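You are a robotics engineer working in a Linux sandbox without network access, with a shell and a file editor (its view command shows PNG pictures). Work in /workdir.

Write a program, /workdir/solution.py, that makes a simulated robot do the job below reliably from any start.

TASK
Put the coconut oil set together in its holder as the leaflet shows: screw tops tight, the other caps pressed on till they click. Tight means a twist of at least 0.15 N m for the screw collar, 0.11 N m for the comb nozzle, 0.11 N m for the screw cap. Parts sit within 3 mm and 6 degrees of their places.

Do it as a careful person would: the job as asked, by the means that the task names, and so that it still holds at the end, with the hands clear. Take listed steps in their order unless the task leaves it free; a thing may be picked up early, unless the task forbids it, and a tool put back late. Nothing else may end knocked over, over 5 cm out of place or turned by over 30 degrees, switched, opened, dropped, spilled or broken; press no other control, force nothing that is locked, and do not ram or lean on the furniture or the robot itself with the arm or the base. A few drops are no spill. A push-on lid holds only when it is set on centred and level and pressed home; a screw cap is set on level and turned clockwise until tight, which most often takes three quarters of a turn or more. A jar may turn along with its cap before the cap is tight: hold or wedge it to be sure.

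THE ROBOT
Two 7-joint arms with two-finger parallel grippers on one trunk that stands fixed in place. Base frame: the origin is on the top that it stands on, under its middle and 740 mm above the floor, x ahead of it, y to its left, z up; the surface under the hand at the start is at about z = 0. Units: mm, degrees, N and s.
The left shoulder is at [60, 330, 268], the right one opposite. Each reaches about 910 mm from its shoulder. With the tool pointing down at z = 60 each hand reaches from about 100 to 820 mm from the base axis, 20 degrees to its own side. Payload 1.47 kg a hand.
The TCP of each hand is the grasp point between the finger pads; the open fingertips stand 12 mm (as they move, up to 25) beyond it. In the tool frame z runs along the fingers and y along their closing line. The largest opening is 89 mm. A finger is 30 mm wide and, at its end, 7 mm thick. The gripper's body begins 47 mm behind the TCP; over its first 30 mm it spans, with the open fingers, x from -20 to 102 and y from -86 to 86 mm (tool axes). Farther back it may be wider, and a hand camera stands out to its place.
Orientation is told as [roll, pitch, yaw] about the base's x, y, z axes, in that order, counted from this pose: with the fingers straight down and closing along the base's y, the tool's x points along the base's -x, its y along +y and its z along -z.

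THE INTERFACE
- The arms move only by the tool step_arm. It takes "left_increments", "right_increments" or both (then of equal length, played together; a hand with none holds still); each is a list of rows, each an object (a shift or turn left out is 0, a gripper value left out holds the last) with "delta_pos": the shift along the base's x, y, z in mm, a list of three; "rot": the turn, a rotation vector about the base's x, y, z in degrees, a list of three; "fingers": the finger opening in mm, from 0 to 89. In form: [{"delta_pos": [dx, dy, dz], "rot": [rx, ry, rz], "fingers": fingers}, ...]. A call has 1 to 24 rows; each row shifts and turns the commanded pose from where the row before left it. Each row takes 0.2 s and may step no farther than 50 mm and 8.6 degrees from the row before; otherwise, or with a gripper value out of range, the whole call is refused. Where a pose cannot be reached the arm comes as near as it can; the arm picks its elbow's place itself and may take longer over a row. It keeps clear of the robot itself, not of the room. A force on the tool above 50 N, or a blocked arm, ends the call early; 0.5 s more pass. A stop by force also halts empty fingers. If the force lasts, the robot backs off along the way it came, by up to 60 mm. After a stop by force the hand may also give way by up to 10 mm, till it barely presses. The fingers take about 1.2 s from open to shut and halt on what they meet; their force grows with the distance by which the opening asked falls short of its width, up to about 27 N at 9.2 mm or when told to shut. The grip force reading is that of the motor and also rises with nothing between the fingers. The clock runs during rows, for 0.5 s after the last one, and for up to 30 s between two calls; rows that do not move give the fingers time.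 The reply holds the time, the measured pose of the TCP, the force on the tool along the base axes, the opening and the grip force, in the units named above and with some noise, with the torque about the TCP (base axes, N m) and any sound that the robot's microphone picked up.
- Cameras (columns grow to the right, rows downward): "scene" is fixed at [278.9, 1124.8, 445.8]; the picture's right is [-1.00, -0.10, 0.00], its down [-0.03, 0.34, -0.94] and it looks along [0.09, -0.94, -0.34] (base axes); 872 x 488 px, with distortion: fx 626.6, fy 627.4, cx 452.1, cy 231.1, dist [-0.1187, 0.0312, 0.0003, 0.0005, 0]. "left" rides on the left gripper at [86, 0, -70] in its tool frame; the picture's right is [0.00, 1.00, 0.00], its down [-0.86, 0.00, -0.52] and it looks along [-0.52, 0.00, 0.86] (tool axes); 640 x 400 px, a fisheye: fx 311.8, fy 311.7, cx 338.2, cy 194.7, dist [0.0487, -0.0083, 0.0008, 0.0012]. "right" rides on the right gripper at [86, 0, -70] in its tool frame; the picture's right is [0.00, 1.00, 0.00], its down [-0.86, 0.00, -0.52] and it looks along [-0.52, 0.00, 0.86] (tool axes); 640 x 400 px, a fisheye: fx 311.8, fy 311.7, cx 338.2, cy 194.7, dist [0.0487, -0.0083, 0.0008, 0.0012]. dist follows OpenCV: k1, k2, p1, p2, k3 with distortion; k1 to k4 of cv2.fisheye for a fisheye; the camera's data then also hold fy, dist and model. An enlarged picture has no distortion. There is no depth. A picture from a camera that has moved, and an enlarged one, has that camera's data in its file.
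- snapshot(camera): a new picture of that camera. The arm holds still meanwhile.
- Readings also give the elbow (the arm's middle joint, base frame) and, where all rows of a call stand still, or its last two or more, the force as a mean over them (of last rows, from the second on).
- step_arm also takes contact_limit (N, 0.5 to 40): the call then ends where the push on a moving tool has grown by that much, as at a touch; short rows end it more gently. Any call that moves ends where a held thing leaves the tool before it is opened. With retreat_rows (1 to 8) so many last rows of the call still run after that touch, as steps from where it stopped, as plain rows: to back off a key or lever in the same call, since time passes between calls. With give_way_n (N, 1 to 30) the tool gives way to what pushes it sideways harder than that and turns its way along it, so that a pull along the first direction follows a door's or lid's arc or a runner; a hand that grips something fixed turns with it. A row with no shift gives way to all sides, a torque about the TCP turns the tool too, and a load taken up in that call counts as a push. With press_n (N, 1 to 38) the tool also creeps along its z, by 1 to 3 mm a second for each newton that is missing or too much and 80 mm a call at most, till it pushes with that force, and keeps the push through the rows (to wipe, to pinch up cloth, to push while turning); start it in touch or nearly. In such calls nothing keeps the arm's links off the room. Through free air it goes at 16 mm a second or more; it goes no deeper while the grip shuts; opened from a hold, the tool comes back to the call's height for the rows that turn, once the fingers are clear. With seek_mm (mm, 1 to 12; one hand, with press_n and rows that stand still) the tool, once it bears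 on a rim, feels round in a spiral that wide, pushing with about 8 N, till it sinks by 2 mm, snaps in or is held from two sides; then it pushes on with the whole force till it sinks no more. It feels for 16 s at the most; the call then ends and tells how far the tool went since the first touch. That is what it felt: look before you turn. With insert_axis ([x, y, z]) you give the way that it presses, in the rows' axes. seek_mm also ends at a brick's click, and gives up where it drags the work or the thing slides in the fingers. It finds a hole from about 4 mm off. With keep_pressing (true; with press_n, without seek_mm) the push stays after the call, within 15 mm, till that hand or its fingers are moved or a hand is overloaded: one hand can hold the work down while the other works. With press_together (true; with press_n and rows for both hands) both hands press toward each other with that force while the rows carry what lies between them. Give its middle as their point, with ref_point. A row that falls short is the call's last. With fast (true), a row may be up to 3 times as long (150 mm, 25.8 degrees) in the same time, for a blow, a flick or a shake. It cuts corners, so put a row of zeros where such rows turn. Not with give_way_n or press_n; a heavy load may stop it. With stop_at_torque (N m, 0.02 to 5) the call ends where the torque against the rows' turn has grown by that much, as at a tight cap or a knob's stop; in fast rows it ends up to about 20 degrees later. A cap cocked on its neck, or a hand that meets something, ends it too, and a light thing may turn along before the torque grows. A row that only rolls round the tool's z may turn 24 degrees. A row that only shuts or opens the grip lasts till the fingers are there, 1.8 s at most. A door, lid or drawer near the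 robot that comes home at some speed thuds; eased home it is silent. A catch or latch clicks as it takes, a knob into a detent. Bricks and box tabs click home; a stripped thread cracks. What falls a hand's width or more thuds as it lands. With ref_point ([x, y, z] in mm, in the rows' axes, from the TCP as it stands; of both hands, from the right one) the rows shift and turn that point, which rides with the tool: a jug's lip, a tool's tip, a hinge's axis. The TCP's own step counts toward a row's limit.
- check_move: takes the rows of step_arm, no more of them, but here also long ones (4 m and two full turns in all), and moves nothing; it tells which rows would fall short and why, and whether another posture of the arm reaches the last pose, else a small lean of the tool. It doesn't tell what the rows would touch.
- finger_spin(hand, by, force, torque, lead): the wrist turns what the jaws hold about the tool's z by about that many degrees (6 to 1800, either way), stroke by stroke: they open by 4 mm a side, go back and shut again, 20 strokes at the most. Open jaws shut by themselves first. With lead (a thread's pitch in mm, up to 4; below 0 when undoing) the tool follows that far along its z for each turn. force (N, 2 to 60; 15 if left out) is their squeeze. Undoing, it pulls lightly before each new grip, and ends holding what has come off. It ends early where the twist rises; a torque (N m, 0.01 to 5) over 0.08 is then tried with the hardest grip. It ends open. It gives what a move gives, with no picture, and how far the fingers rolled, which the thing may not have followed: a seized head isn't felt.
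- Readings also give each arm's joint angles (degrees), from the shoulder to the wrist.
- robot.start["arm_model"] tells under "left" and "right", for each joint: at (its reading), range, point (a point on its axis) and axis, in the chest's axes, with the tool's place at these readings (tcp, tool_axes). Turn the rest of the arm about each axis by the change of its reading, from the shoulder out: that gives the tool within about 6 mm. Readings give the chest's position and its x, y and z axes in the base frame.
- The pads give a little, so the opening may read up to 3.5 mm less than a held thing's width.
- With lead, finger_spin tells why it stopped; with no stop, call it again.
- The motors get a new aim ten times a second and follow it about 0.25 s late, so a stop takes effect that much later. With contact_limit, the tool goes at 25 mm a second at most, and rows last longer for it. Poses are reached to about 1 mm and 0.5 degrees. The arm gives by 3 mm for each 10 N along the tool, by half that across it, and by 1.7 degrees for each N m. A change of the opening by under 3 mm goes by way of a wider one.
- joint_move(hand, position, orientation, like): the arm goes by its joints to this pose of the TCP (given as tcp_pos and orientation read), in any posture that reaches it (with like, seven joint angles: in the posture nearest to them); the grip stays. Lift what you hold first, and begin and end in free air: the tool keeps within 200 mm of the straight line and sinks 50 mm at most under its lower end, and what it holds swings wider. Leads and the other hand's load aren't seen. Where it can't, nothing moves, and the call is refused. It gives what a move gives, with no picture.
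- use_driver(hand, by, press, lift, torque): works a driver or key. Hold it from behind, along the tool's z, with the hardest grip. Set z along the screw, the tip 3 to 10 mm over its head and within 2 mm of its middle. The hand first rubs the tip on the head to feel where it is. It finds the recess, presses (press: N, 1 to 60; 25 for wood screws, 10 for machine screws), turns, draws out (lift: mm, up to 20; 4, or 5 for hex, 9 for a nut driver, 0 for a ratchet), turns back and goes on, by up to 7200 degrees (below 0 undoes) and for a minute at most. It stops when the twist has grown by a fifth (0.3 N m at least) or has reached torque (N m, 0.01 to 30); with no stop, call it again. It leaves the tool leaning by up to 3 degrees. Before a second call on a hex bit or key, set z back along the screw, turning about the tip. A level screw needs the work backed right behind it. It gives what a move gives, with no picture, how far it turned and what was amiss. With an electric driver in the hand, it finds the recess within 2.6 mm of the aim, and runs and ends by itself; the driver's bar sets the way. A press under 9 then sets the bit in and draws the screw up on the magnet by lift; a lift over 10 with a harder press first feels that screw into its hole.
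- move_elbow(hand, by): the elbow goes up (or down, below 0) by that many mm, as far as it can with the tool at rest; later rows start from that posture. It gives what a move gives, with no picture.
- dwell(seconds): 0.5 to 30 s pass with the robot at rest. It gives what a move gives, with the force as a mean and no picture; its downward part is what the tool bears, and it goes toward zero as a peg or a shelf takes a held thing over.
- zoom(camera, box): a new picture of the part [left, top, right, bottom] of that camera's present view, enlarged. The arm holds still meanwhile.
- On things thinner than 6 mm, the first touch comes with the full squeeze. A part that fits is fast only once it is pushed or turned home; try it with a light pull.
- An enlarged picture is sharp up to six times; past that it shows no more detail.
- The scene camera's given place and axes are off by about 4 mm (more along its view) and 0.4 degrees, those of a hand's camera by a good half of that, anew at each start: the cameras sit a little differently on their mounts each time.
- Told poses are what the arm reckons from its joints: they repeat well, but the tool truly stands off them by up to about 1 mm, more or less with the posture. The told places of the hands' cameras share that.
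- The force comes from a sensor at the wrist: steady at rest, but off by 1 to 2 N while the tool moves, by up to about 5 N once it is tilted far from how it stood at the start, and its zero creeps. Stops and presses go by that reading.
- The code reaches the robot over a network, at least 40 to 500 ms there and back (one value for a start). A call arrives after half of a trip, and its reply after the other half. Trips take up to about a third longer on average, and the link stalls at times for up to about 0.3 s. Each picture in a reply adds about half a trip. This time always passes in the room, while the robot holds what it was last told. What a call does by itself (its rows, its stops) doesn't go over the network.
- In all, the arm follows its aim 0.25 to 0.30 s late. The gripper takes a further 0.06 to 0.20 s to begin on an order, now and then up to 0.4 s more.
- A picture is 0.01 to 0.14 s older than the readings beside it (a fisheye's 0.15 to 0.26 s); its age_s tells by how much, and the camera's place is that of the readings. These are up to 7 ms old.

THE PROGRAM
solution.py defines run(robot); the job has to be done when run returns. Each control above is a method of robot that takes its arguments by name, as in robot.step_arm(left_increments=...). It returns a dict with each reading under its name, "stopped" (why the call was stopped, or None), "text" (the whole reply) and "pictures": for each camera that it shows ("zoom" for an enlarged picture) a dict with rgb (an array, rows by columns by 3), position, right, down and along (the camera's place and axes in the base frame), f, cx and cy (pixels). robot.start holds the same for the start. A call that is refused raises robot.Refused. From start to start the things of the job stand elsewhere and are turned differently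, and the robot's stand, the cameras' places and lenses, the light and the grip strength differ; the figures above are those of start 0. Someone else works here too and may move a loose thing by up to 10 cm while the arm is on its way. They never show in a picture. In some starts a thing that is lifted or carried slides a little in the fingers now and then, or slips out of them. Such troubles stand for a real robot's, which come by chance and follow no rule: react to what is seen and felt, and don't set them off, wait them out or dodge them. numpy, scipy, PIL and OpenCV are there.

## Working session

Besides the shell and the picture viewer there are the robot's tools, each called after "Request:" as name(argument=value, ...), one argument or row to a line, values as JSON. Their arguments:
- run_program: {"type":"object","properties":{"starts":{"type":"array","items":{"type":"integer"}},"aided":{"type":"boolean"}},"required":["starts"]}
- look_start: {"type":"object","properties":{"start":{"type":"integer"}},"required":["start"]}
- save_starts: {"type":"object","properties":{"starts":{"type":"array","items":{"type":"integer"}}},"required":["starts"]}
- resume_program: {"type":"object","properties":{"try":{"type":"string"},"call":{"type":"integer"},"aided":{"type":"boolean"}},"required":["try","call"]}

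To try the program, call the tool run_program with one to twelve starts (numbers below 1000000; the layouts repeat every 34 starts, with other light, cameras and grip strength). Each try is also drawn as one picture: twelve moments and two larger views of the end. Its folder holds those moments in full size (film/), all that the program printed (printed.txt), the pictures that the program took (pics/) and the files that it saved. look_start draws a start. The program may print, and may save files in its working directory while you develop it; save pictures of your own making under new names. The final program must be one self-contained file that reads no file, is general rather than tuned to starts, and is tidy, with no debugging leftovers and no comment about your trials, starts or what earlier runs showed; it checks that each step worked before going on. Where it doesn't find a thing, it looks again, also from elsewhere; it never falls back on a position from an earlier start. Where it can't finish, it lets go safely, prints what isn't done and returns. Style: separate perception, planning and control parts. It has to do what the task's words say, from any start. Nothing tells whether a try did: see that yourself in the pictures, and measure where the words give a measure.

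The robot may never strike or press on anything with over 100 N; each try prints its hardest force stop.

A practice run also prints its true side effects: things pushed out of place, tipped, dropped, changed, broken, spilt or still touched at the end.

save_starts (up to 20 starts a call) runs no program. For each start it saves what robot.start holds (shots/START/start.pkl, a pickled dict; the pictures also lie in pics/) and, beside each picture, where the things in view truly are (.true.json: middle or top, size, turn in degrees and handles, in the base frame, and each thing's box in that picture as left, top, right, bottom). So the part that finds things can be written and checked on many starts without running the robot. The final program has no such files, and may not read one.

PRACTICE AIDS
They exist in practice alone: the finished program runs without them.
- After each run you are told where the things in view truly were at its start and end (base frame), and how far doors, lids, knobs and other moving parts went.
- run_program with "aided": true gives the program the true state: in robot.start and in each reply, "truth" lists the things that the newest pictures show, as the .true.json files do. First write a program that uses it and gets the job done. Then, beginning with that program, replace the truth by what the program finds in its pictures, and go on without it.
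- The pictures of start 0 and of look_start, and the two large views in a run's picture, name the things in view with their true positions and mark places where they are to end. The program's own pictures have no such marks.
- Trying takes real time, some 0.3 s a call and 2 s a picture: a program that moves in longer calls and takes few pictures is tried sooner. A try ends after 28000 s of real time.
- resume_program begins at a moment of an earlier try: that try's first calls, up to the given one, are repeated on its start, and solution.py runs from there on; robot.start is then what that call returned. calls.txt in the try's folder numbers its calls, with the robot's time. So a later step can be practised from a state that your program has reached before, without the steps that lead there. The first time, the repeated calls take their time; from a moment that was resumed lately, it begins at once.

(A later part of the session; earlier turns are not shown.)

Request:
run_program(
  starts=[515,516,517,518,519,520,521,522,523,524,525,526],
)

```text
start 515: the program ran to its end; ended at 672 s after 388 calls; force stops 0; side effects: none; picture: runs/055_start515/film.png
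truly, at the start (base frame, mm): marble bottle holder middle [403.0, 246.0, 16.0], turned -45.0 degrees; brown square bottle middle [278.0, 162.0, 44.0], turned -105.0 degrees; white square bottle middle [417.0, 431.0, 49.0], turned 153.0 degrees; blue square bottle middle [519.0, 284.0, 36.0], turned 68.0 degrees; pump middle [231.0, 40.0, 50.0], turned -135.0 degrees; screw collar middle [122.0, 46.0, 10.0], turned 83.0 degrees; pump button middle [272.0, -81.0, 8.0], turned 38.0 degrees; pump hood middle [159.0, 271.0, 17.0], turned 42.0 degrees; comb nozzle middle [267.0, 371.0, 36.0], turned -79.0 degrees; tip cap middle [409.0, 359.0, 8.0], turned -164.0 degrees; roller ball insert middle [288.0, 15.0, 10.0], turned -84.0 degrees; screw cap middle [245.0, 106.0, 15.0], turned -122.0 degrees; leaflet middle [547.0, 15.0, 133.0], turned -131.0 degrees
truly, at the end (base frame, mm): marble bottle holder middle [403.0, 246.0, 16.0], turned -45.0 degrees; brown square bottle middle [344.0, 304.0, 52.0], turned -135.0 degrees; white square bottle middle [402.0, 246.0, 57.0], turned 134.0 degrees; blue square bottle middle [458.0, 191.0, 44.0], turned 133.0 degrees; pump middle [344.0, 304.0, 79.0], turned -89.0 degrees; screw collar middle [344.0, 304.0, 95.0], turned -126.0 degrees; pump button middle [344.0, 304.0, 122.0], turned 68.0 degrees; pump hood middle [344.0, 304.0, 117.0], turned 107.0 degrees; comb nozzle middle [406.0, 247.0, 131.0], turned 9.0 degrees; tip cap middle [402.0, 246.0, 165.0], turned 164.0 degrees; roller ball insert middle [458.0, 191.0, 84.0], turned -71.0 degrees; screw cap middle [458.0, 191.0, 83.0], turned -3.0 degrees; leaflet middle [547.0, 15.0, 133.0], turned -131.0 degrees
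brown bottle: in place
white bottle: in place
blue bottle: it slipped out of the fingers
blue bottle: in place
pump: in place
roller ball insert: clicked home
screw cap: tight with 0.18 N m
screw collar: tight with 0.29 N m
comb nozzle: tight with 0.19 N m
tip cap: clicked home
pump button: clicked home
pump hood: clicked home
The set is put together.

start 516: the program ran to its end; ended at 663 s after 339 calls; force stops 0; side effects: none; picture: runs/055_start516/film.png
truly, at the start (base frame, mm): marble bottle holder middle [517.0, -197.0, 16.0], turned -56.0 degrees; brown square bottle middle [317.0, -375.0, 44.0], turned -122.0 degrees; white square bottle middle [278.0, -200.0, 49.0], turned -146.0 degrees; blue square bottle middle [227.0, -52.0, 36.0], turned 79.0 degrees; pump middle [526.0, -335.0, 50.0], turned -45.0 degrees; screw collar middle [245.0, -483.0, 10.0], turned -40.0 degrees; pump button middle [374.0, -354.0, 8.0], turned -59.0 degrees; pump hood middle [500.0, -512.0, 17.0], turned 80.0 degrees; comb nozzle middle [148.0, -267.0, 36.0], turned -147.0 degrees; tip cap middle [260.0, 42.0, 8.0], turned -80.0 degrees; roller ball insert middle [183.0, -232.0, 10.0], turned -88.0 degrees; screw cap middle [246.0, -321.0, 15.0], turned -12.0 degrees; leaflet middle [594.0, -19.0, 133.0], turned -44.0 degrees
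truly, at the end (base frame, mm): marble bottle holder middle [517.0, -197.0, 16.0], turned -56.0 degrees; brown square bottle middle [471.0, -129.0, 52.0], turned -57.0 degrees; white square bottle middle [517.0, -197.0, 57.0], turned 123.0 degrees; blue square bottle middle [561.0, -262.0, 44.0], turned -58.0 degrees; screw collar middle [471.0, -129.0, 95.0], turned 161.0 degrees; pump button middle [471.0, -129.0, 122.0], turned -56.0 degrees; pump hood middle [471.0, -129.0, 117.0], turned 105.0 degrees; comb nozzle middle [516.0, -201.0, 131.0], turned -104.0 degrees; tip cap middle [517.0, -197.0, 165.0], turned -127.0 degrees; roller ball insert middle [561.0, -262.0, 84.0], turned 125.0 degrees; screw cap middle [561.0, -262.0, 83.0], turned 115.0 degrees; leaflet middle [594.0, -19.0, 133.0], turned -44.0 degrees
brown bottle: in place
white bottle: in place
blue bottle: in place
pump: in place
roller ball insert: clicked home
screw cap: tight with 0.18 N m
screw collar: tight with 0.26 N m
comb nozzle: tight with 0.17 N m
tip cap: clicked home
pump button: clicked home
pump hood: clicked home
The set is put together.

start 517: the program ran to its end; ended at 883 s after 433 calls; force stops 0; side effects: none; picture: runs/055_start517/film.png
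truly, at the start (base frame, mm): marble bottle holder middle [314.0, 294.0, 16.0], turned 133.0 degrees; brown square bottle middle [450.0, 139.0, 44.0], turned -173.0 degrees; white square bottle middle [722.0, 401.0, 49.0], turned 115.0 degrees; blue square bottle middle [326.0, 451.0, 36.0], turned -60.0 degrees; pump middle [231.0, 40.0, 50.0], turned -135.0 degrees; screw collar middle [-20.0, 96.0, 10.0], turned -171.0 degrees; pump button middle [370.0, 102.0, 8.0], turned 137.0 degrees; pump hood middle [302.0, 150.0, 17.0], turned 164.0 degrees; comb nozzle middle [540.0, 254.0, 36.0], turned 129.0 degrees; tip cap middle [496.0, 197.0, 8.0], turned -85.0 degrees; roller ball insert middle [239.0, 167.0, 10.0], turned 137.0 degrees; screw cap middle [183.0, 201.0, 15.0], turned 37.0 degrees; leaflet middle [621.0, 81.0, 133.0], turned -137.0 degrees
truly, at the end (base frame, mm): marble bottle holder middle [314.0, 294.0, 16.0], turned 133.0 degrees; brown square bottle middle [370.0, 234.0, 52.0], turned -137.0 degrees; white square bottle middle [314.0, 295.0, 57.0], turned 43.0 degrees; blue square bottle middle [260.0, 351.0, 44.0], turned -138.0 degrees; pump middle [369.0, 235.0, 79.0], turned -98.0 degrees; screw collar middle [370.0, 234.0, 95.0], turned -37.0 degrees; pump button middle [369.0, 235.0, 122.0], turned 150.0 degrees; pump hood middle [370.0, 234.0, 117.0], turned 155.0 degrees; comb nozzle middle [311.0, 297.0, 131.0], turned 141.0 degrees; tip cap middle [314.0, 295.0, 165.0], turned -84.0 degrees; roller ball insert middle [260.0, 351.0, 84.0], turned 98.0 degrees; screw cap middle [260.0, 351.0, 83.0], turned 177.0 degrees; leaflet middle [622.0, 80.0, 133.0], turned -137.0 degrees
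brown bottle: it slipped out of the fingers
brown bottle: in place
white bottle: in place
blue bottle: it slipped out of the fingers
blue bottle: in place
pump: in place
roller ball insert: clicked home
screw cap: tight with 0.17 N m
screw collar: the right hand fell short of its aim
screw collar: tight with 0.36 N m
comb nozzle: tight with 0.19 N m
tip cap: clicked home
pump button: clicked home
pump hood: clicked home
The set is put together.

start 518: the program ran to its end; ended at 591 s after 329 calls; force stops 0; side effects: none; picture: runs/055_start518/film.png
truly, at the start (base frame, mm): marble bottle holder middle [376.0, 136.0, 16.0], turned -43.0 degrees; brown square bottle middle [455.0, 251.0, 44.0], turned 75.0 degrees; white square bottle middle [350.0, 319.0, 49.0], turned 145.0 degrees; blue square bottle middle [452.0, 380.0, 36.0], turned 92.0 degrees; pump middle [231.0, 40.0, 50.0], turned -135.0 degrees; screw collar middle [216.0, 137.0, 10.0], turned 117.0 degrees; pump button middle [108.0, 156.0, 8.0], turned 166.0 degrees; pump hood middle [181.0, -78.0, 17.0], turned -43.0 degrees; comb nozzle middle [219.0, 401.0, 36.0], turned -123.0 degrees; tip cap middle [308.0, 352.0, 8.0], turned 132.0 degrees; roller ball insert middle [434.0, 177.0, 10.0], turned -72.0 degrees; screw cap middle [326.0, 2.0, 15.0], turned -101.0 degrees; leaflet middle [572.0, -6.0, 133.0], turned -135.0 degrees
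truly, at the end (base frame, mm): marble bottle holder middle [376.0, 136.0, 16.0], turned -43.0 degrees; brown square bottle middle [316.0, 192.0, 52.0], turned 47.0 degrees; white square bottle middle [376.0, 136.0, 57.0], turned 136.0 degrees; blue square bottle middle [433.0, 82.0, 44.0], turned 46.0 degrees; screw collar middle [316.0, 192.0, 95.0], turned -128.0 degrees; pump hood middle [316.0, 192.0, 117.0], turned -28.0 degrees; comb nozzle middle [377.0, 132.0, 131.0], turned -76.0 degrees; tip cap middle [376.0, 136.0, 165.0], turned 100.0 degrees; roller ball insert middle [433.0, 82.0, 84.0], turned -71.0 degrees; screw cap middle [433.0, 82.0, 83.0], turned 141.0 degrees; leaflet middle [572.0, -6.0, 133.0], turned -135.0 degrees
brown bottle: in place
white bottle: in place
blue bottle: in place
pump: in place
roller ball insert: clicked home
screw cap: it is not where it was
screw cap: tight with 0.18 N m
screw collar: tight with 0.27 N m
comb nozzle: tight with 0.17 N m
tip cap: clicked home
pump button: clicked home
pump hood: clicked home
The set is put together.

start 519: the program ran to its end; ended at 542 s after 310 calls; force stops 0; side effects: none; picture: runs/055_start519/film.png
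truly, at the start (base frame, mm): marble bottle holder middle [336.0, 317.0, 16.0], turned 131.0 degrees; brown square bottle middle [593.0, 534.0, 44.0], turned -171.0 degrees; white square bottle middle [638.0, 351.0, 49.0], turned -66.0 degrees; blue square bottle middle [295.0, 201.0, 36.0], turned 112.0 degrees; pump middle [231.0, 40.0, 50.0], turned -135.0 degrees; screw collar middle [111.0, 48.0, 10.0], turned -100.0 degrees; pump button middle [280.0, 130.0, 8.0], turned 58.0 degrees; pump hood middle [95.0, -95.0, 17.0], turned 164.0 degrees; comb nozzle middle [249.0, 286.0, 36.0], turned -53.0 degrees; tip cap middle [439.0, 163.0, 8.0], turned -165.0 degrees; roller ball insert middle [354.0, 16.0, 10.0], turned -114.0 degrees; screw cap middle [294.0, -40.0, 15.0], turned 2.0 degrees; leaflet middle [642.0, 61.0, 133.0], turned -133.0 degrees
truly, at the end (base frame, mm): marble bottle holder middle [336.0, 317.0, 16.0], turned 131.0 degrees; brown square bottle middle [389.0, 255.0, 52.0], turned 130.0 degrees; white square bottle middle [336.0, 317.0, 57.0], turned -139.0 degrees; blue square bottle middle [285.0, 376.0, 44.0], turned 129.0 degrees; pump middle [389.0, 255.0, 79.0], turned -103.0 degrees; screw collar middle [389.0, 255.0, 95.0], turned 13.0 degrees; pump button middle [389.0, 255.0, 122.0], turned 68.0 degrees; pump hood middle [389.0, 255.0, 117.0], turned -160.0 degrees; comb nozzle middle [339.0, 319.0, 131.0], turned 31.0 degrees; tip cap middle [336.0, 317.0, 165.0], turned -137.0 degrees; roller ball insert middle [285.0, 376.0, 84.0], turned -46.0 degrees; screw cap middle [285.0, 376.0, 83.0], turned -147.0 degrees
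brown bottle: in place
white bottle: in place
blue bottle: in place
pump: in place
roller ball insert: clicked home
screw cap: tight with 0.17 N m
screw collar: tight with 0.32 N m
comb nozzle: tight with 0.19 N m
tip cap: clicked home
pump button: clicked home
pump hood: clicked home
The set is put together.

start 520: the program ran to its end; ended at 594 s after 329 calls; force stops 0; side effects: none; picture: runs/055_start520/film.png
truly, at the start (base frame, mm): marble bottle holder middle [317.0, 382.0, 16.0], turned 99.0 degrees; brown square bottle middle [541.0, 335.0, 44.0], turned -138.0 degrees; white square bottle middle [750.0, 299.0, 49.0], turned -131.0 degrees; blue square bottle middle [495.0, 418.0, 36.0], turned 106.0 degrees; pump middle [231.0, 40.0, 50.0], turned -135.0 degrees; screw collar middle [285.0, 109.0, 10.0], turned -143.0 degrees; pump button middle [193.0, 113.0, 8.0], turned 88.0 degrees; pump hood middle [322.0, -59.0, 17.0], turned -39.0 degrees; comb nozzle middle [326.0, 154.0, 36.0], turned -12.0 degrees; tip cap middle [438.0, 235.0, 8.0], turned 8.0 degrees; roller ball insert middle [232.0, 209.0, 10.0], turned -46.0 degrees; screw cap middle [149.0, 90.0, 15.0], turned 87.0 degrees; leaflet middle [553.0, 81.0, 133.0], turned -146.0 degrees
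truly, at the end (base frame, mm): marble bottle holder middle [317.0, 382.0, 16.0], turned 99.0 degrees; brown square bottle middle [330.0, 301.0, 52.0], turned -171.0 degrees; white square bottle middle [318.0, 382.0, 57.0], turned -82.0 degrees; blue square bottle middle [305.0, 459.0, 44.0], turned -172.0 degrees; pump middle [330.0, 301.0, 79.0], turned -89.0 degrees; screw collar middle [330.0, 301.0, 95.0], turned -7.0 degrees; pump button middle [330.0, 301.0, 122.0], turned 128.0 degrees; pump hood middle [330.0, 301.0, 117.0], turned -53.0 degrees; comb nozzle middle [314.0, 384.0, 131.0], turned 154.0 degrees; tip cap middle [318.0, 382.0, 165.0], turned 38.0 degrees; roller ball insert middle [305.0, 459.0, 84.0], turned 6.0 degrees; screw cap middle [305.0, 459.0, 83.0], turned -102.0 degrees; leaflet middle [553.0, 81.0, 133.0], turned -146.0 degrees
brown bottle: in place
white bottle: in place
blue bottle: in place
pump: in place
roller ball insert: clicked home
screw cap: tight with 0.17 N m
screw collar: tight with 0.29 N m
comb nozzle: tight with 0.18 N m
tip cap: clicked home
pump button: clicked home
pump hood: clicked home
The set is put together.

start 521: the program ran to its end; ended at 720 s after 369 calls; force stops 0; side effects: none; picture: runs/055_start521/film.png
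truly, at the start (base frame, mm): marble bottle holder middle [361.0, 361.0, 16.0], turned -54.0 degrees; brown square bottle middle [302.0, 234.0, 44.0], turned -80.0 degrees; white square bottle middle [523.0, 372.0, 49.0], turned 84.0 degrees; blue square bottle middle [477.0, 425.0, 36.0], turned -96.0 degrees; pump middle [231.0, 40.0, 50.0], turned -135.0 degrees; screw collar middle [436.0, 126.0, 10.0], turned -37.0 degrees; pump button middle [278.0, -10.0, 8.0], turned 84.0 degrees; pump hood middle [138.0, 207.0, 17.0], turned -15.0 degrees; comb nozzle middle [297.0, 126.0, 36.0], turned -83.0 degrees; tip cap middle [683.0, 367.0, 8.0], turned 175.0 degrees; roller ball insert middle [195.0, 243.0, 10.0], turned 93.0 degrees; screw cap middle [86.0, 87.0, 15.0], turned -145.0 degrees; leaflet middle [539.0, -20.0, 133.0], turned -140.0 degrees
truly, at the end (base frame, mm): marble bottle holder middle [361.0, 361.0, 16.0], turned -54.0 degrees; brown square bottle middle [312.0, 427.0, 52.0], turned -54.0 degrees; white square bottle middle [361.0, 361.0, 57.0], turned 35.0 degrees; blue square bottle middle [408.0, 298.0, 44.0], turned -145.0 degrees; screw collar middle [312.0, 427.0, 95.0], turned 127.0 degrees; pump button middle [312.0, 427.0, 122.0], turned 120.0 degrees; pump hood middle [312.0, 427.0, 117.0], turned 74.0 degrees; comb nozzle middle [358.0, 363.0, 131.0], turned 151.0 degrees; tip cap middle [361.0, 361.0, 165.0], turned 174.0 degrees; roller ball insert middle [408.0, 298.0, 84.0], turned 114.0 degrees; screw cap middle [408.0, 298.0, 83.0], turned 42.0 degrees
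brown bottle: in place
white bottle: in place
blue bottle: in place
pump: in place
roller ball insert: clicked home
screw cap: it is not where it was
screw cap: tight with 0.19 N m
screw collar: tight with 0.32 N m
comb nozzle: tight with 0.17 N m
tip cap: clicked home
pump button: clicked home
pump hood: clicked home
The set is put together.

start 522: the program ran to its end; ended at 532 s after 317 calls; force stops 0; side effects: none; picture: runs/055_start522/film.png
truly, at the start (base frame, mm): marble bottle holder middle [286.0, -300.0, 16.0], turned 123.0 degrees; brown square bottle middle [349.0, -186.0, 44.0], turned -48.0 degrees; white square bottle middle [132.0, -152.0, 49.0], turned -7.0 degrees; blue square bottle middle [407.0, -46.0, 36.0], turned -138.0 degrees; pump middle [526.0, -335.0, 50.0], turned -45.0 degrees; screw collar middle [466.0, -406.0, 10.0], turned 38.0 degrees; pump button middle [572.0, -213.0, 8.0], turned 56.0 degrees; pump hood middle [394.0, -262.0, 17.0], turned 41.0 degrees; comb nozzle middle [249.0, -69.0, 36.0], turned -126.0 degrees; tip cap middle [164.0, 82.0, 8.0], turned 88.0 degrees; roller ball insert middle [673.0, -495.0, 10.0], turned -128.0 degrees; screw cap middle [679.0, -372.0, 15.0], turned 169.0 degrees; leaflet middle [597.0, -24.0, 133.0], turned -43.0 degrees
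truly, at the end (base frame, mm): marble bottle holder middle [286.0, -300.0, 16.0], turned 123.0 degrees; brown square bottle middle [331.0, -368.0, 52.0], turned -57.0 degrees; white square bottle middle [286.0, -300.0, 57.0], turned -58.0 degrees; blue square bottle middle [243.0, -234.0, 44.0], turned -148.0 degrees; screw collar middle [331.0, -368.0, 95.0], turned 140.0 degrees; pump hood middle [331.0, -368.0, 117.0], turned 10.0 degrees; comb nozzle middle [289.0, -302.0, 131.0], turned -28.0 degrees; tip cap middle [286.0, -300.0, 165.0], turned 77.0 degrees; screw cap middle [243.0, -234.0, 83.0], turned -21.0 degrees; leaflet middle [597.0, -24.0, 133.0], turned -43.0 degrees
brown bottle: in place
white bottle: in place
blue bottle: in place
pump: in place
roller ball insert: clicked home
screw cap: tight with 0.17 N m
screw collar: tight with 0.27 N m
comb nozzle: tight with 0.19 N m
tip cap: clicked home
pump button: clicked home
pump hood: clicked home
The set is put together.

start 523: the program ran to its end; ended at 661 s after 395 calls; force stops 0; side effects: none; picture: runs/055_start523/film.png
truly, at the start (base frame, mm): marble bottle holder middle [236.0, 202.0, 16.0], turned 21.0 degrees; brown square bottle middle [403.0, 331.0, 44.0], turned 143.0 degrees; white square bottle middle [626.0, 150.0, 49.0], turned 48.0 degrees; blue square bottle middle [513.0, 216.0, 36.0], turned 34.0 degrees; pump middle [160.0, -31.0, 50.0], turned -135.0 degrees; screw collar middle [287.0, -15.0, 10.0], turned -49.0 degrees; pump button middle [123.0, -169.0, 8.0], turned 101.0 degrees; pump hood middle [23.0, 170.0, 17.0], turned 41.0 degrees; comb nozzle middle [311.0, 438.0, 36.0], turned -50.0 degrees; tip cap middle [384.0, 175.0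, 8.0], turned 97.0 degrees; roller ball insert middle [373.0, 123.0, 10.0], turned 75.0 degrees; screw cap middle [47.0, 65.0, 15.0], turned -140.0 degrees; leaflet middle [459.0, -57.0, 133.0], turned -134.0 degrees
truly, at the end (base frame, mm): marble bottle holder middle [236.0, 202.0, 16.0], turned 21.0 degrees; brown square bottle middle [159.0, 174.0, 52.0], turned 111.0 degrees; white square bottle middle [237.0, 202.0, 57.0], turned -70.0 degrees; blue square bottle middle [309.0, 229.0, 44.0], turned 20.0 degrees; pump middle [159.0, 174.0, 79.0], turned -151.0 degrees; screw collar middle [159.0, 174.0, 95.0], turned -79.0 degrees; pump button middle [159.0, 174.0, 122.0], turned 137.0 degrees; pump hood middle [159.0, 174.0, 117.0], turned 85.0 degrees; comb nozzle middle [236.0, 205.0, 131.0], turned 104.0 degrees; tip cap middle [237.0, 202.0, 165.0], turned 123.0 degrees; screw cap middle [309.0, 229.0, 83.0], turned -68.0 degrees; leaflet middle [459.0, -57.0, 133.0], turned -134.0 degrees
brown bottle: in place
white bottle: in place
blue bottle: in place
pump: in place
roller ball insert: clicked home
screw cap: tight with 0.17 N m
screw collar: tight with 0.25 N m
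comb nozzle: tight with 0.17 N m
tip cap: clicked home
pump button: clicked home
pump hood: clicked home
The set is put together.

start 524: the program ran to its end; ended at 560 s after 304 calls; force stops 0; side effects: none; picture: runs/055_start524/film.png
truly, at the start (base frame, mm): marble bottle holder middle [321.0, -446.0, 16.0], turned 108.0 degrees; brown square bottle middle [492.0, -255.0, 44.0], turned 90.0 degrees; white square bottle middle [302.0, -43.0, 49.0], turned 60.0 degrees; blue square bottle middle [281.0, 35.0, 36.0], turned -1.0 degrees; pump middle [526.0, -335.0, 50.0], turned -45.0 degrees; screw collar middle [453.0, -143.0, 10.0], turned -32.0 degrees; pump button middle [290.0, -202.0, 8.0], turned -38.0 degrees; pump hood middle [496.0, -607.0, 17.0], turned 150.0 degrees; comb nozzle middle [217.0, -16.0, 36.0], turned 131.0 degrees; tip cap middle [342.0, -131.0, 8.0], turned -40.0 degrees; roller ball insert middle [281.0, -108.0, 10.0], turned -87.0 degrees; screw cap middle [489.0, -428.0, 15.0], turned -112.0 degrees; leaflet middle [626.0, -98.0, 133.0], turned -47.0 degrees
truly, at the end (base frame, mm): marble bottle holder middle [321.0, -446.0, 16.0], turned 108.0 degrees; brown square bottle middle [347.0, -524.0, 52.0], turned -72.0 degrees; white square bottle middle [322.0, -446.0, 57.0], turned -72.0 degrees; blue square bottle middle [298.0, -372.0, 44.0], turned -164.0 degrees; pump middle [347.0, -524.0, 79.0], turned -80.0 degrees; screw collar middle [347.0, -524.0, 95.0], turned 64.0 degrees; pump button middle [347.0, -524.0, 122.0], turned -95.0 degrees; pump hood middle [347.0, -524.0, 117.0], turned 150.0 degrees; comb nozzle middle [320.0, -443.0, 131.0], turned 119.0 degrees; tip cap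 middle [322.0, -446.0, 165.0], turned -94.0 degrees; roller ball insert middle [298.0, -372.0, 84.0], turned -145.0 degrees; screw cap middle [298.0, -372.0, 83.0], turned 6.0 degrees
brown bottle: in place
white bottle: in place
blue bottle: in place
pump: in place
roller ball insert: clicked home
screw cap: tight with 0.19 N m
screw collar: tight with 0.25 N m
comb nozzle: tight with 0.18 N m
tip cap: clicked home
pump button: clicked home
pump hood: clicked home
The set is put together.

start 525: the program ran to its end; ended at 934 s after 549 calls; force stops 0; side effects: none; picture: runs/055_start525/film.png
truly, at the start (base frame, mm): marble bottle holder middle [184.0, 257.0, 16.0], turned -142.0 degrees; brown square bottle middle [407.0, 315.0, 44.0], turned 106.0 degrees; white square bottle middle [514.0, 276.0, 49.0], turned -118.0 degrees; blue square bottle middle [552.0, 442.0, 36.0], turned 35.0 degrees; pump middle [160.0, -31.0, 50.0], turned -135.0 degrees; screw collar middle [32.0, -155.0, 10.0], turned -2.0 degrees; pump button middle [192.0, 131.0, 8.0], turned 50.0 degrees; pump hood middle [232.0, 3.0, 17.0], turned 103.0 degrees; comb nozzle middle [403.0, 209.0, 36.0], turned -118.0 degrees; tip cap middle [340.0, 152.0, 8.0], turned -52.0 degrees; roller ball insert middle [297.0, -19.0, 10.0], turned -51.0 degrees; screw cap middle [-91.0, 24.0, 15.0], turned 54.0 degrees; leaflet middle [463.0, -91.0, 133.0], turned -129.0 degrees
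truly, at the end (base frame, mm): marble bottle holder middle [184.0, 257.0, 16.0], turned -142.0 degrees; brown square bottle middle [248.0, 308.0, 52.0], turned 38.0 degrees; white square bottle middle [184.0, 256.0, 57.0], turned 128.0 degrees; blue square bottle middle [123.0, 208.0, 44.0], turned -143.0 degrees; pump middle [248.0, 307.0, 79.0], turned -153.0 degrees; screw collar middle [248.0, 308.0, 95.0], turned 66.0 degrees; pump button middle [248.0, 307.0, 122.0], turned 58.0 degrees; pump hood middle [248.0, 308.0, 117.0], turned -139.0 degrees; comb nozzle middle [181.0, 254.0, 131.0], turned -142.0 degrees; tip cap middle [184.0, 256.0, 165.0], turned -97.0 degrees; roller ball insert middle [123.0, 208.0, 84.0], turned -134.0 degrees; screw cap middle [123.0, 208.0, 83.0], turned -77.0 degrees; leaflet middle [463.0, -91.0, 133.0], turned -129.0 degrees
brown bottle: in place
white bottle: in place
blue bottle: in place
pump: in place
roller ball insert: clicked home
screw cap: it is not where it was
screw cap: it does not get tight
screw cap: tight with 0.17 N m
screw collar: tight with 0.28 N m
comb nozzle: the wrist has no room to turn it
comb nozzle: the wrist has no room to turn it
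comb nozzle: the wrist has no room to turn it
comb nozzle: the wrist has no room to turn it
comb nozzle: tight with 0.19 N m
tip cap: clicked home
pump button: clicked home
pump hood: clicked home
The set is put together.

start 526: the program ran to its end; ended at 655 s after 355 calls; force stops 0; side effects: none; picture: runs/055_start526/film.png
truly, at the start (base frame, mm): marble bottle holder middle [395.0, 258.0, 16.0], turned -137.0 degrees; brown square bottle middle [433.0, 142.0, 44.0], turned -67.0 degrees; white square bottle middle [208.0, 331.0, 49.0], turned -38.0 degrees; blue square bottle middle [534.0, 271.0, 36.0], turned 23.0 degrees; pump middle [160.0, -31.0, 50.0], turned -135.0 degrees; pump button middle [163.0, -200.0, 8.0], turned 103.0 degrees; pump hood middle [164.0, 144.0, 17.0], turned 32.0 degrees; comb nozzle middle [295.0, 124.0, 36.0], turned 0.0 degrees; tip cap middle [322.0, 347.0, 8.0], turned -111.0 degrees; roller ball insert middle [274.0, -68.0, 10.0], turned -167.0 degrees; screw cap middle [354.0, 28.0, 15.0], turned 10.0 degrees; leaflet middle [525.0, -20.0, 133.0], turned -130.0 degrees
truly, at the end (base frame, mm): marble bottle holder middle [395.0, 258.0, 16.0], turned -137.0 degrees; brown square bottle middle [456.0, 314.0, 52.0], turned -48.0 degrees; white square bottle middle [395.0, 258.0, 57.0], turned 43.0 degrees; blue square bottle middle [338.0, 205.0, 44.0], turned 132.0 degrees; screw collar middle [456.0, 314.0, 95.0], turned -10.0 degrees; pump hood middle [456.0, 314.0, 117.0], turned 65.0 degrees; comb nozzle middle [392.0, 256.0, 131.0], turned -151.0 degrees; tip cap middle [395.0, 258.0, 165.0], turned -138.0 degrees; roller ball insert middle [338.0, 205.0, 84.0], turned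 -155.0 degrees; screw cap middle [338.0, 205.0, 83.0], turned 171.0 degrees; leaflet middle [525.0, -20.0, 133.0], turned -130.0 degrees
brown bottle: in place
white bottle: in place
blue bottle: in place
pump: in place
roller ball insert: clicked home
screw cap: tight with 0.20 N m
screw collar: tight with 0.34 N m
comb nozzle: it has slid in the fingers
comb nozzle: tight with 0.17 N m
tip cap: clicked home
pump button: clicked home
pump hood: clicked home
The set is put together.
```

View /workdir/runs/055_start525/film.png

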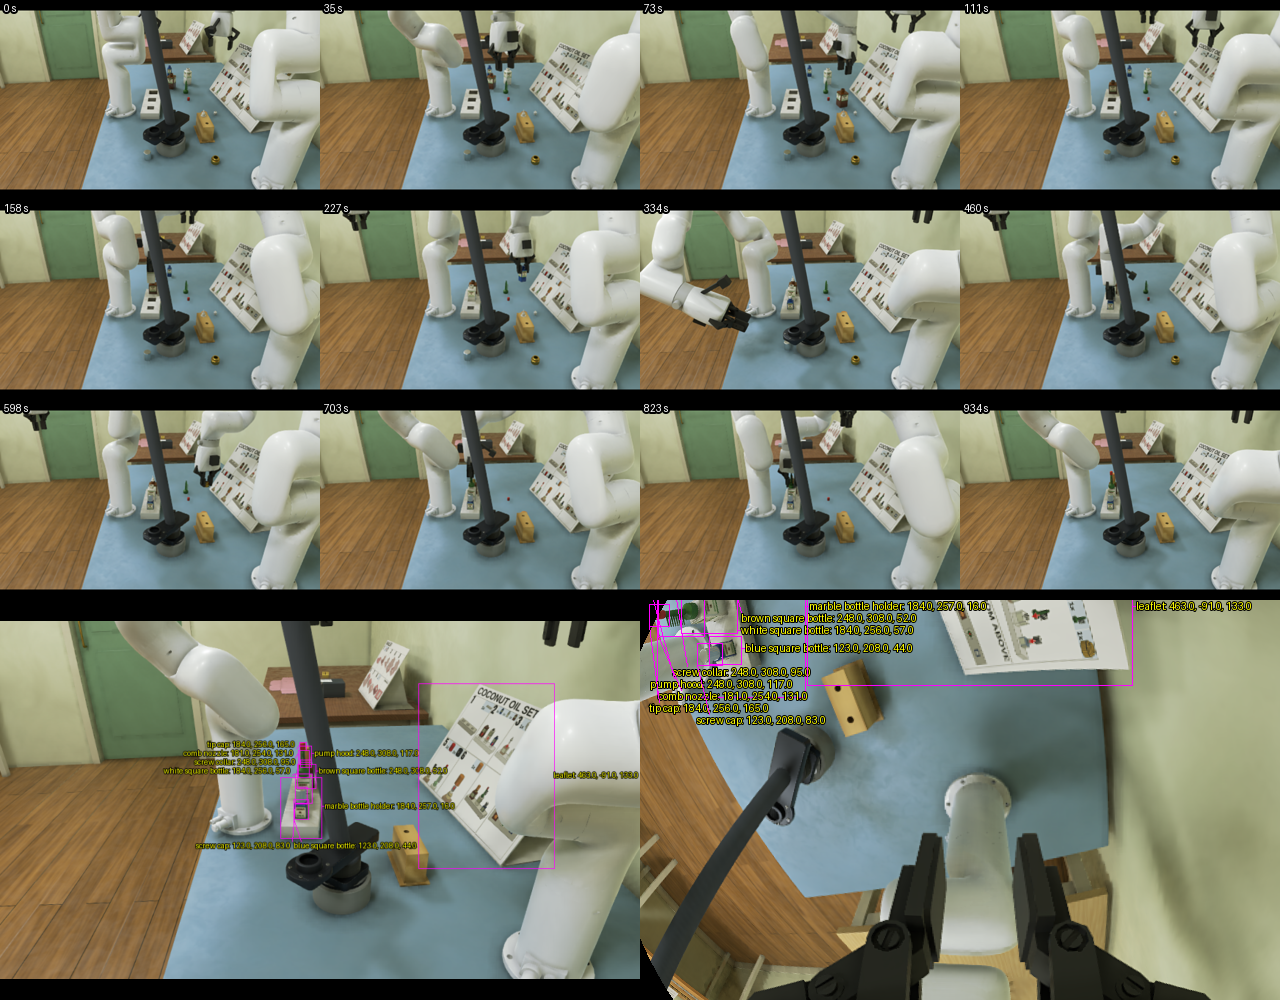

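```bash
cd /workdir; grep -n "no room to turn" -B32 -A32 src/70_skills.py; grep -n "def regrip" -A32 src/54_plans.py
```

```text
248-        goal = Pose(top - arm.aim.R[:, 2] * fingertip(0), arm.aim.R)
249-        above = goal.shifted(UP * 14)
250-        arm.line(arm.aim.shifted(UP * (above.p[2] - arm.aim.p[2])), above)
251-        arm.fingers(0)
252-        self._lower(arm, goal, 10, 4)
253-        for force in (12, 18, 25):
254-            if self.crew.link.clicks == clicks:
255-                arm.bear(goal, force)
256-        arm.line(above)
257-        arm.fingers(PARTS[name].width + SPARE_OPENING)
258-
259-    def _screw(self, arm):
260-        """Turns the load clockwise, stroke by stroke, till it is tight; returns the twist that it has borne."""
261-        name, idle = self.crew.load.name, arm.twist
262-        for _ in range(10):
263-            stroke, early = self._room_to_turn(arm, 60), self._height(arm) > 3.5
264-            arm.bear(Pose.tool(self.world.seat(name).p, arm.aim.yaw), 4 if early else 1)
265-            if arm.roll(stroke, 24 if early else 14, PITCH, stop_at_torque=0.08)["stopped"]:
266-                twist = self._tighten(arm, idle + 1.5 * PARTS[name].twist) - idle
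267-                if twist > 1.25 * PARTS[name].twist:
268-                    return twist
269-        raise Trouble("it does not get tight")
270-
271-    def _room_to_turn(self, arm, wanted):
272-        """How far the wrist can turn the load clockwise; takes a new grip further back if that is less than wanted."""
273-        hand, name, grip, _ = self.crew.load
274-        ahead, back = self.planner.roll_range(hand, name, arm.q, self.crew.solids(other_hand(hand)))
275-        if ahead >= wanted:
276-            return ahead
277-        if name == "nozzle":
278-            back = clear_of_comb((arm.pose @ grip).yaw - arm.pose.yaw, back)
279-        if ahead + back < 18:
280:            raise Trouble("the wrist has no room to turn it")
281-        if back > 0:
282-            arm.bear(arm.pose, 0)
283-            held = Pose.upright(np.r_[self.world.seat(name).p[:2], (arm.pose @ grip).p[2]], (arm.pose @ grip).yaw)
284-            arm.fingers(regrip_opening(name))
285-            arm.play(arm.rows_to(Pose.tool(np.r_[held.p[:2], arm.aim.p[2]], arm.aim.yaw)))
286-            arm.roll(-back)
287-            arm.fingers(0)
288-            self.crew.load = Load(hand, name, arm.pose.inverse() @ held)
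289-        return ahead + back
290-
291-    def _tighten(self, arm, enough):
292-        """Turns on in small steps till the twist is enough or no longer grows; returns the greatest twist."""
293-        steps, twists = min(self._room_to_turn(arm, 36) / 3, 20), [arm.twist]
294-        while twists[-1] < enough and len(twists) <= steps:
295-            arm.roll(3)
296-            twists.append(arm.twist)
297-        arm.roll(-2)
298-        return max(twists)
299-
300-    def _inspect(self, arm, name, within):
301-        """Makes sure by sight that a part is home, `within` so many mm."""
302-        seat = Pose.upright(self.world.seat(name).p, self.world.places[name].yaw)
303-        covers = self.world.covers([name])
304-        view = self._look_at(arm, [(name, seat)], covers, 10)
305-        fit = view.seated(name, seat, covers)
306-        if fit.support < FAINT:
307-            self.world.lose(name)
308-            raise Trouble("it is not to be seen on its seat")
309-        self.world.places[name] = fit.pose
310-        if fit.pose.p[2] > seat.p[2] + within:
311-            raise Trouble("it stands too high")
312-        self.world.places[name] = seat
40:def regrip_opening(name):
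41-    return 50.0 if name == "nozzle" else PARTS[name].width + 10
42-
43-
44-def fitting_leans(name):
45-    return LEANS[:1] if PARTS[name].how == "screw" else LEANS[:5]
46-
47-
48-def ways_to_pick(pose):
49-    """The leans, each with how shy the grasp is, for moving a part elsewhere; the plainest come first."""
50-    if is_upright(pose):
51-        return [(lean, shy) for shy in (0, 1) for lean in LEANS]
52-    flat = [(lean, shy) for shy in (0, 1, -1) for lean in LEANS[:5]]
53-    return [(lean, 0) for lean in RAISING_LEANS] + flat * is_lying(pose)
54-
55-
56-def grips(name, opening):
57-    return -4.0 < opening - PARTS[name].width < 2.0
58-
59-
60-def is_caught(name, pose, tool, opening):
61-    """Whether fingers that have shut to this opening are likely to hold a part that was in this pose."""
62-    if is_upright(pose):
63-        return grips(name, opening)
64-    return EMPTY < opening < np.ptp((tool.inverse() @ pose @ SHAPES[name].skin)[:, 1]) + 3
65-
66-
67-def bearing(pose):
68-    """How a part is turned on the table."""
69-    return heading(pose.R[:, 2]) if is_lying(pose) else pose.yaw
70-
71-
72-def clear_of_comb(comb, most):
--
324:    def regrip(self, name):
325-        """The best way to take hold of a part that is on its seat, or None."""
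326-        pose = self.world.places[name]
327-        if PARTS[name].how == "screw":
328-            moves = (self.pick(hand, name, pose, facing=facing) for hand in HANDS for facing in facings(name, pose, 0))
329-            return best_of(self._with_strokes(move, name, wind_back=False) for move in moves if move)
330-        return first_good(best_of(self.pick(hand, name, pose, lean) for hand in HANDS) for lean in fitting_leans(name))
331-
332-    def leg(self, name):
333-        """The next leg of a part's way to its seat, or None."""
334-        pose = self.world.places[name]
335-        fits = functools.cache(lambda hand, lean: self.fit(hand, name, grasp(name, Pose(), 0, lean).inverse()))
336-        picks = functools.cache(lambda hand, lean, shy: self.pick(hand, name, pose, lean, shy))
337-
338-        def direct(hand, lean):
339-            pick = is_upright(pose) and fits(hand, lean) and picks(hand, lean, 0)
340-            return Leg(name, pick, None, min(fits(hand, lean).score, pick.score)) if pick else None
341-
342-        def options():
343-            for lean in fitting_leans(name):
344-                yield best_of(direct(hand, lean) for hand in HANDS)
345-                fit = best_of(fits(hand, lean) for hand in HANDS)
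346-                plain = fit and direct(fit.hand, lean)
347-                if fit and name != "pump" and not (plain and plain.score == fit.score):
348-                    relay = first_good(self._relay(name, best_of(picks(hand, *way) for hand in HANDS), fit.hand, lean)
349-                                       for way in ways_to_pick(pose))
350-                    yield relay and relay._replace(score=min(relay.score, fit.score) - 0.5)
351-
352-        if name == "pump" and is_lying(pose):
353-            return (first_good(self._raised(name, picks(hand, lean, 0)) for lean in RAISING_LEANS for hand in HANDS)
354-                    or self._aside(name, [way for way in ways_to_pick(pose) if abs(way[0]) < 20 and way[1] < 1]))
355-        return first_good(options())
356-
```

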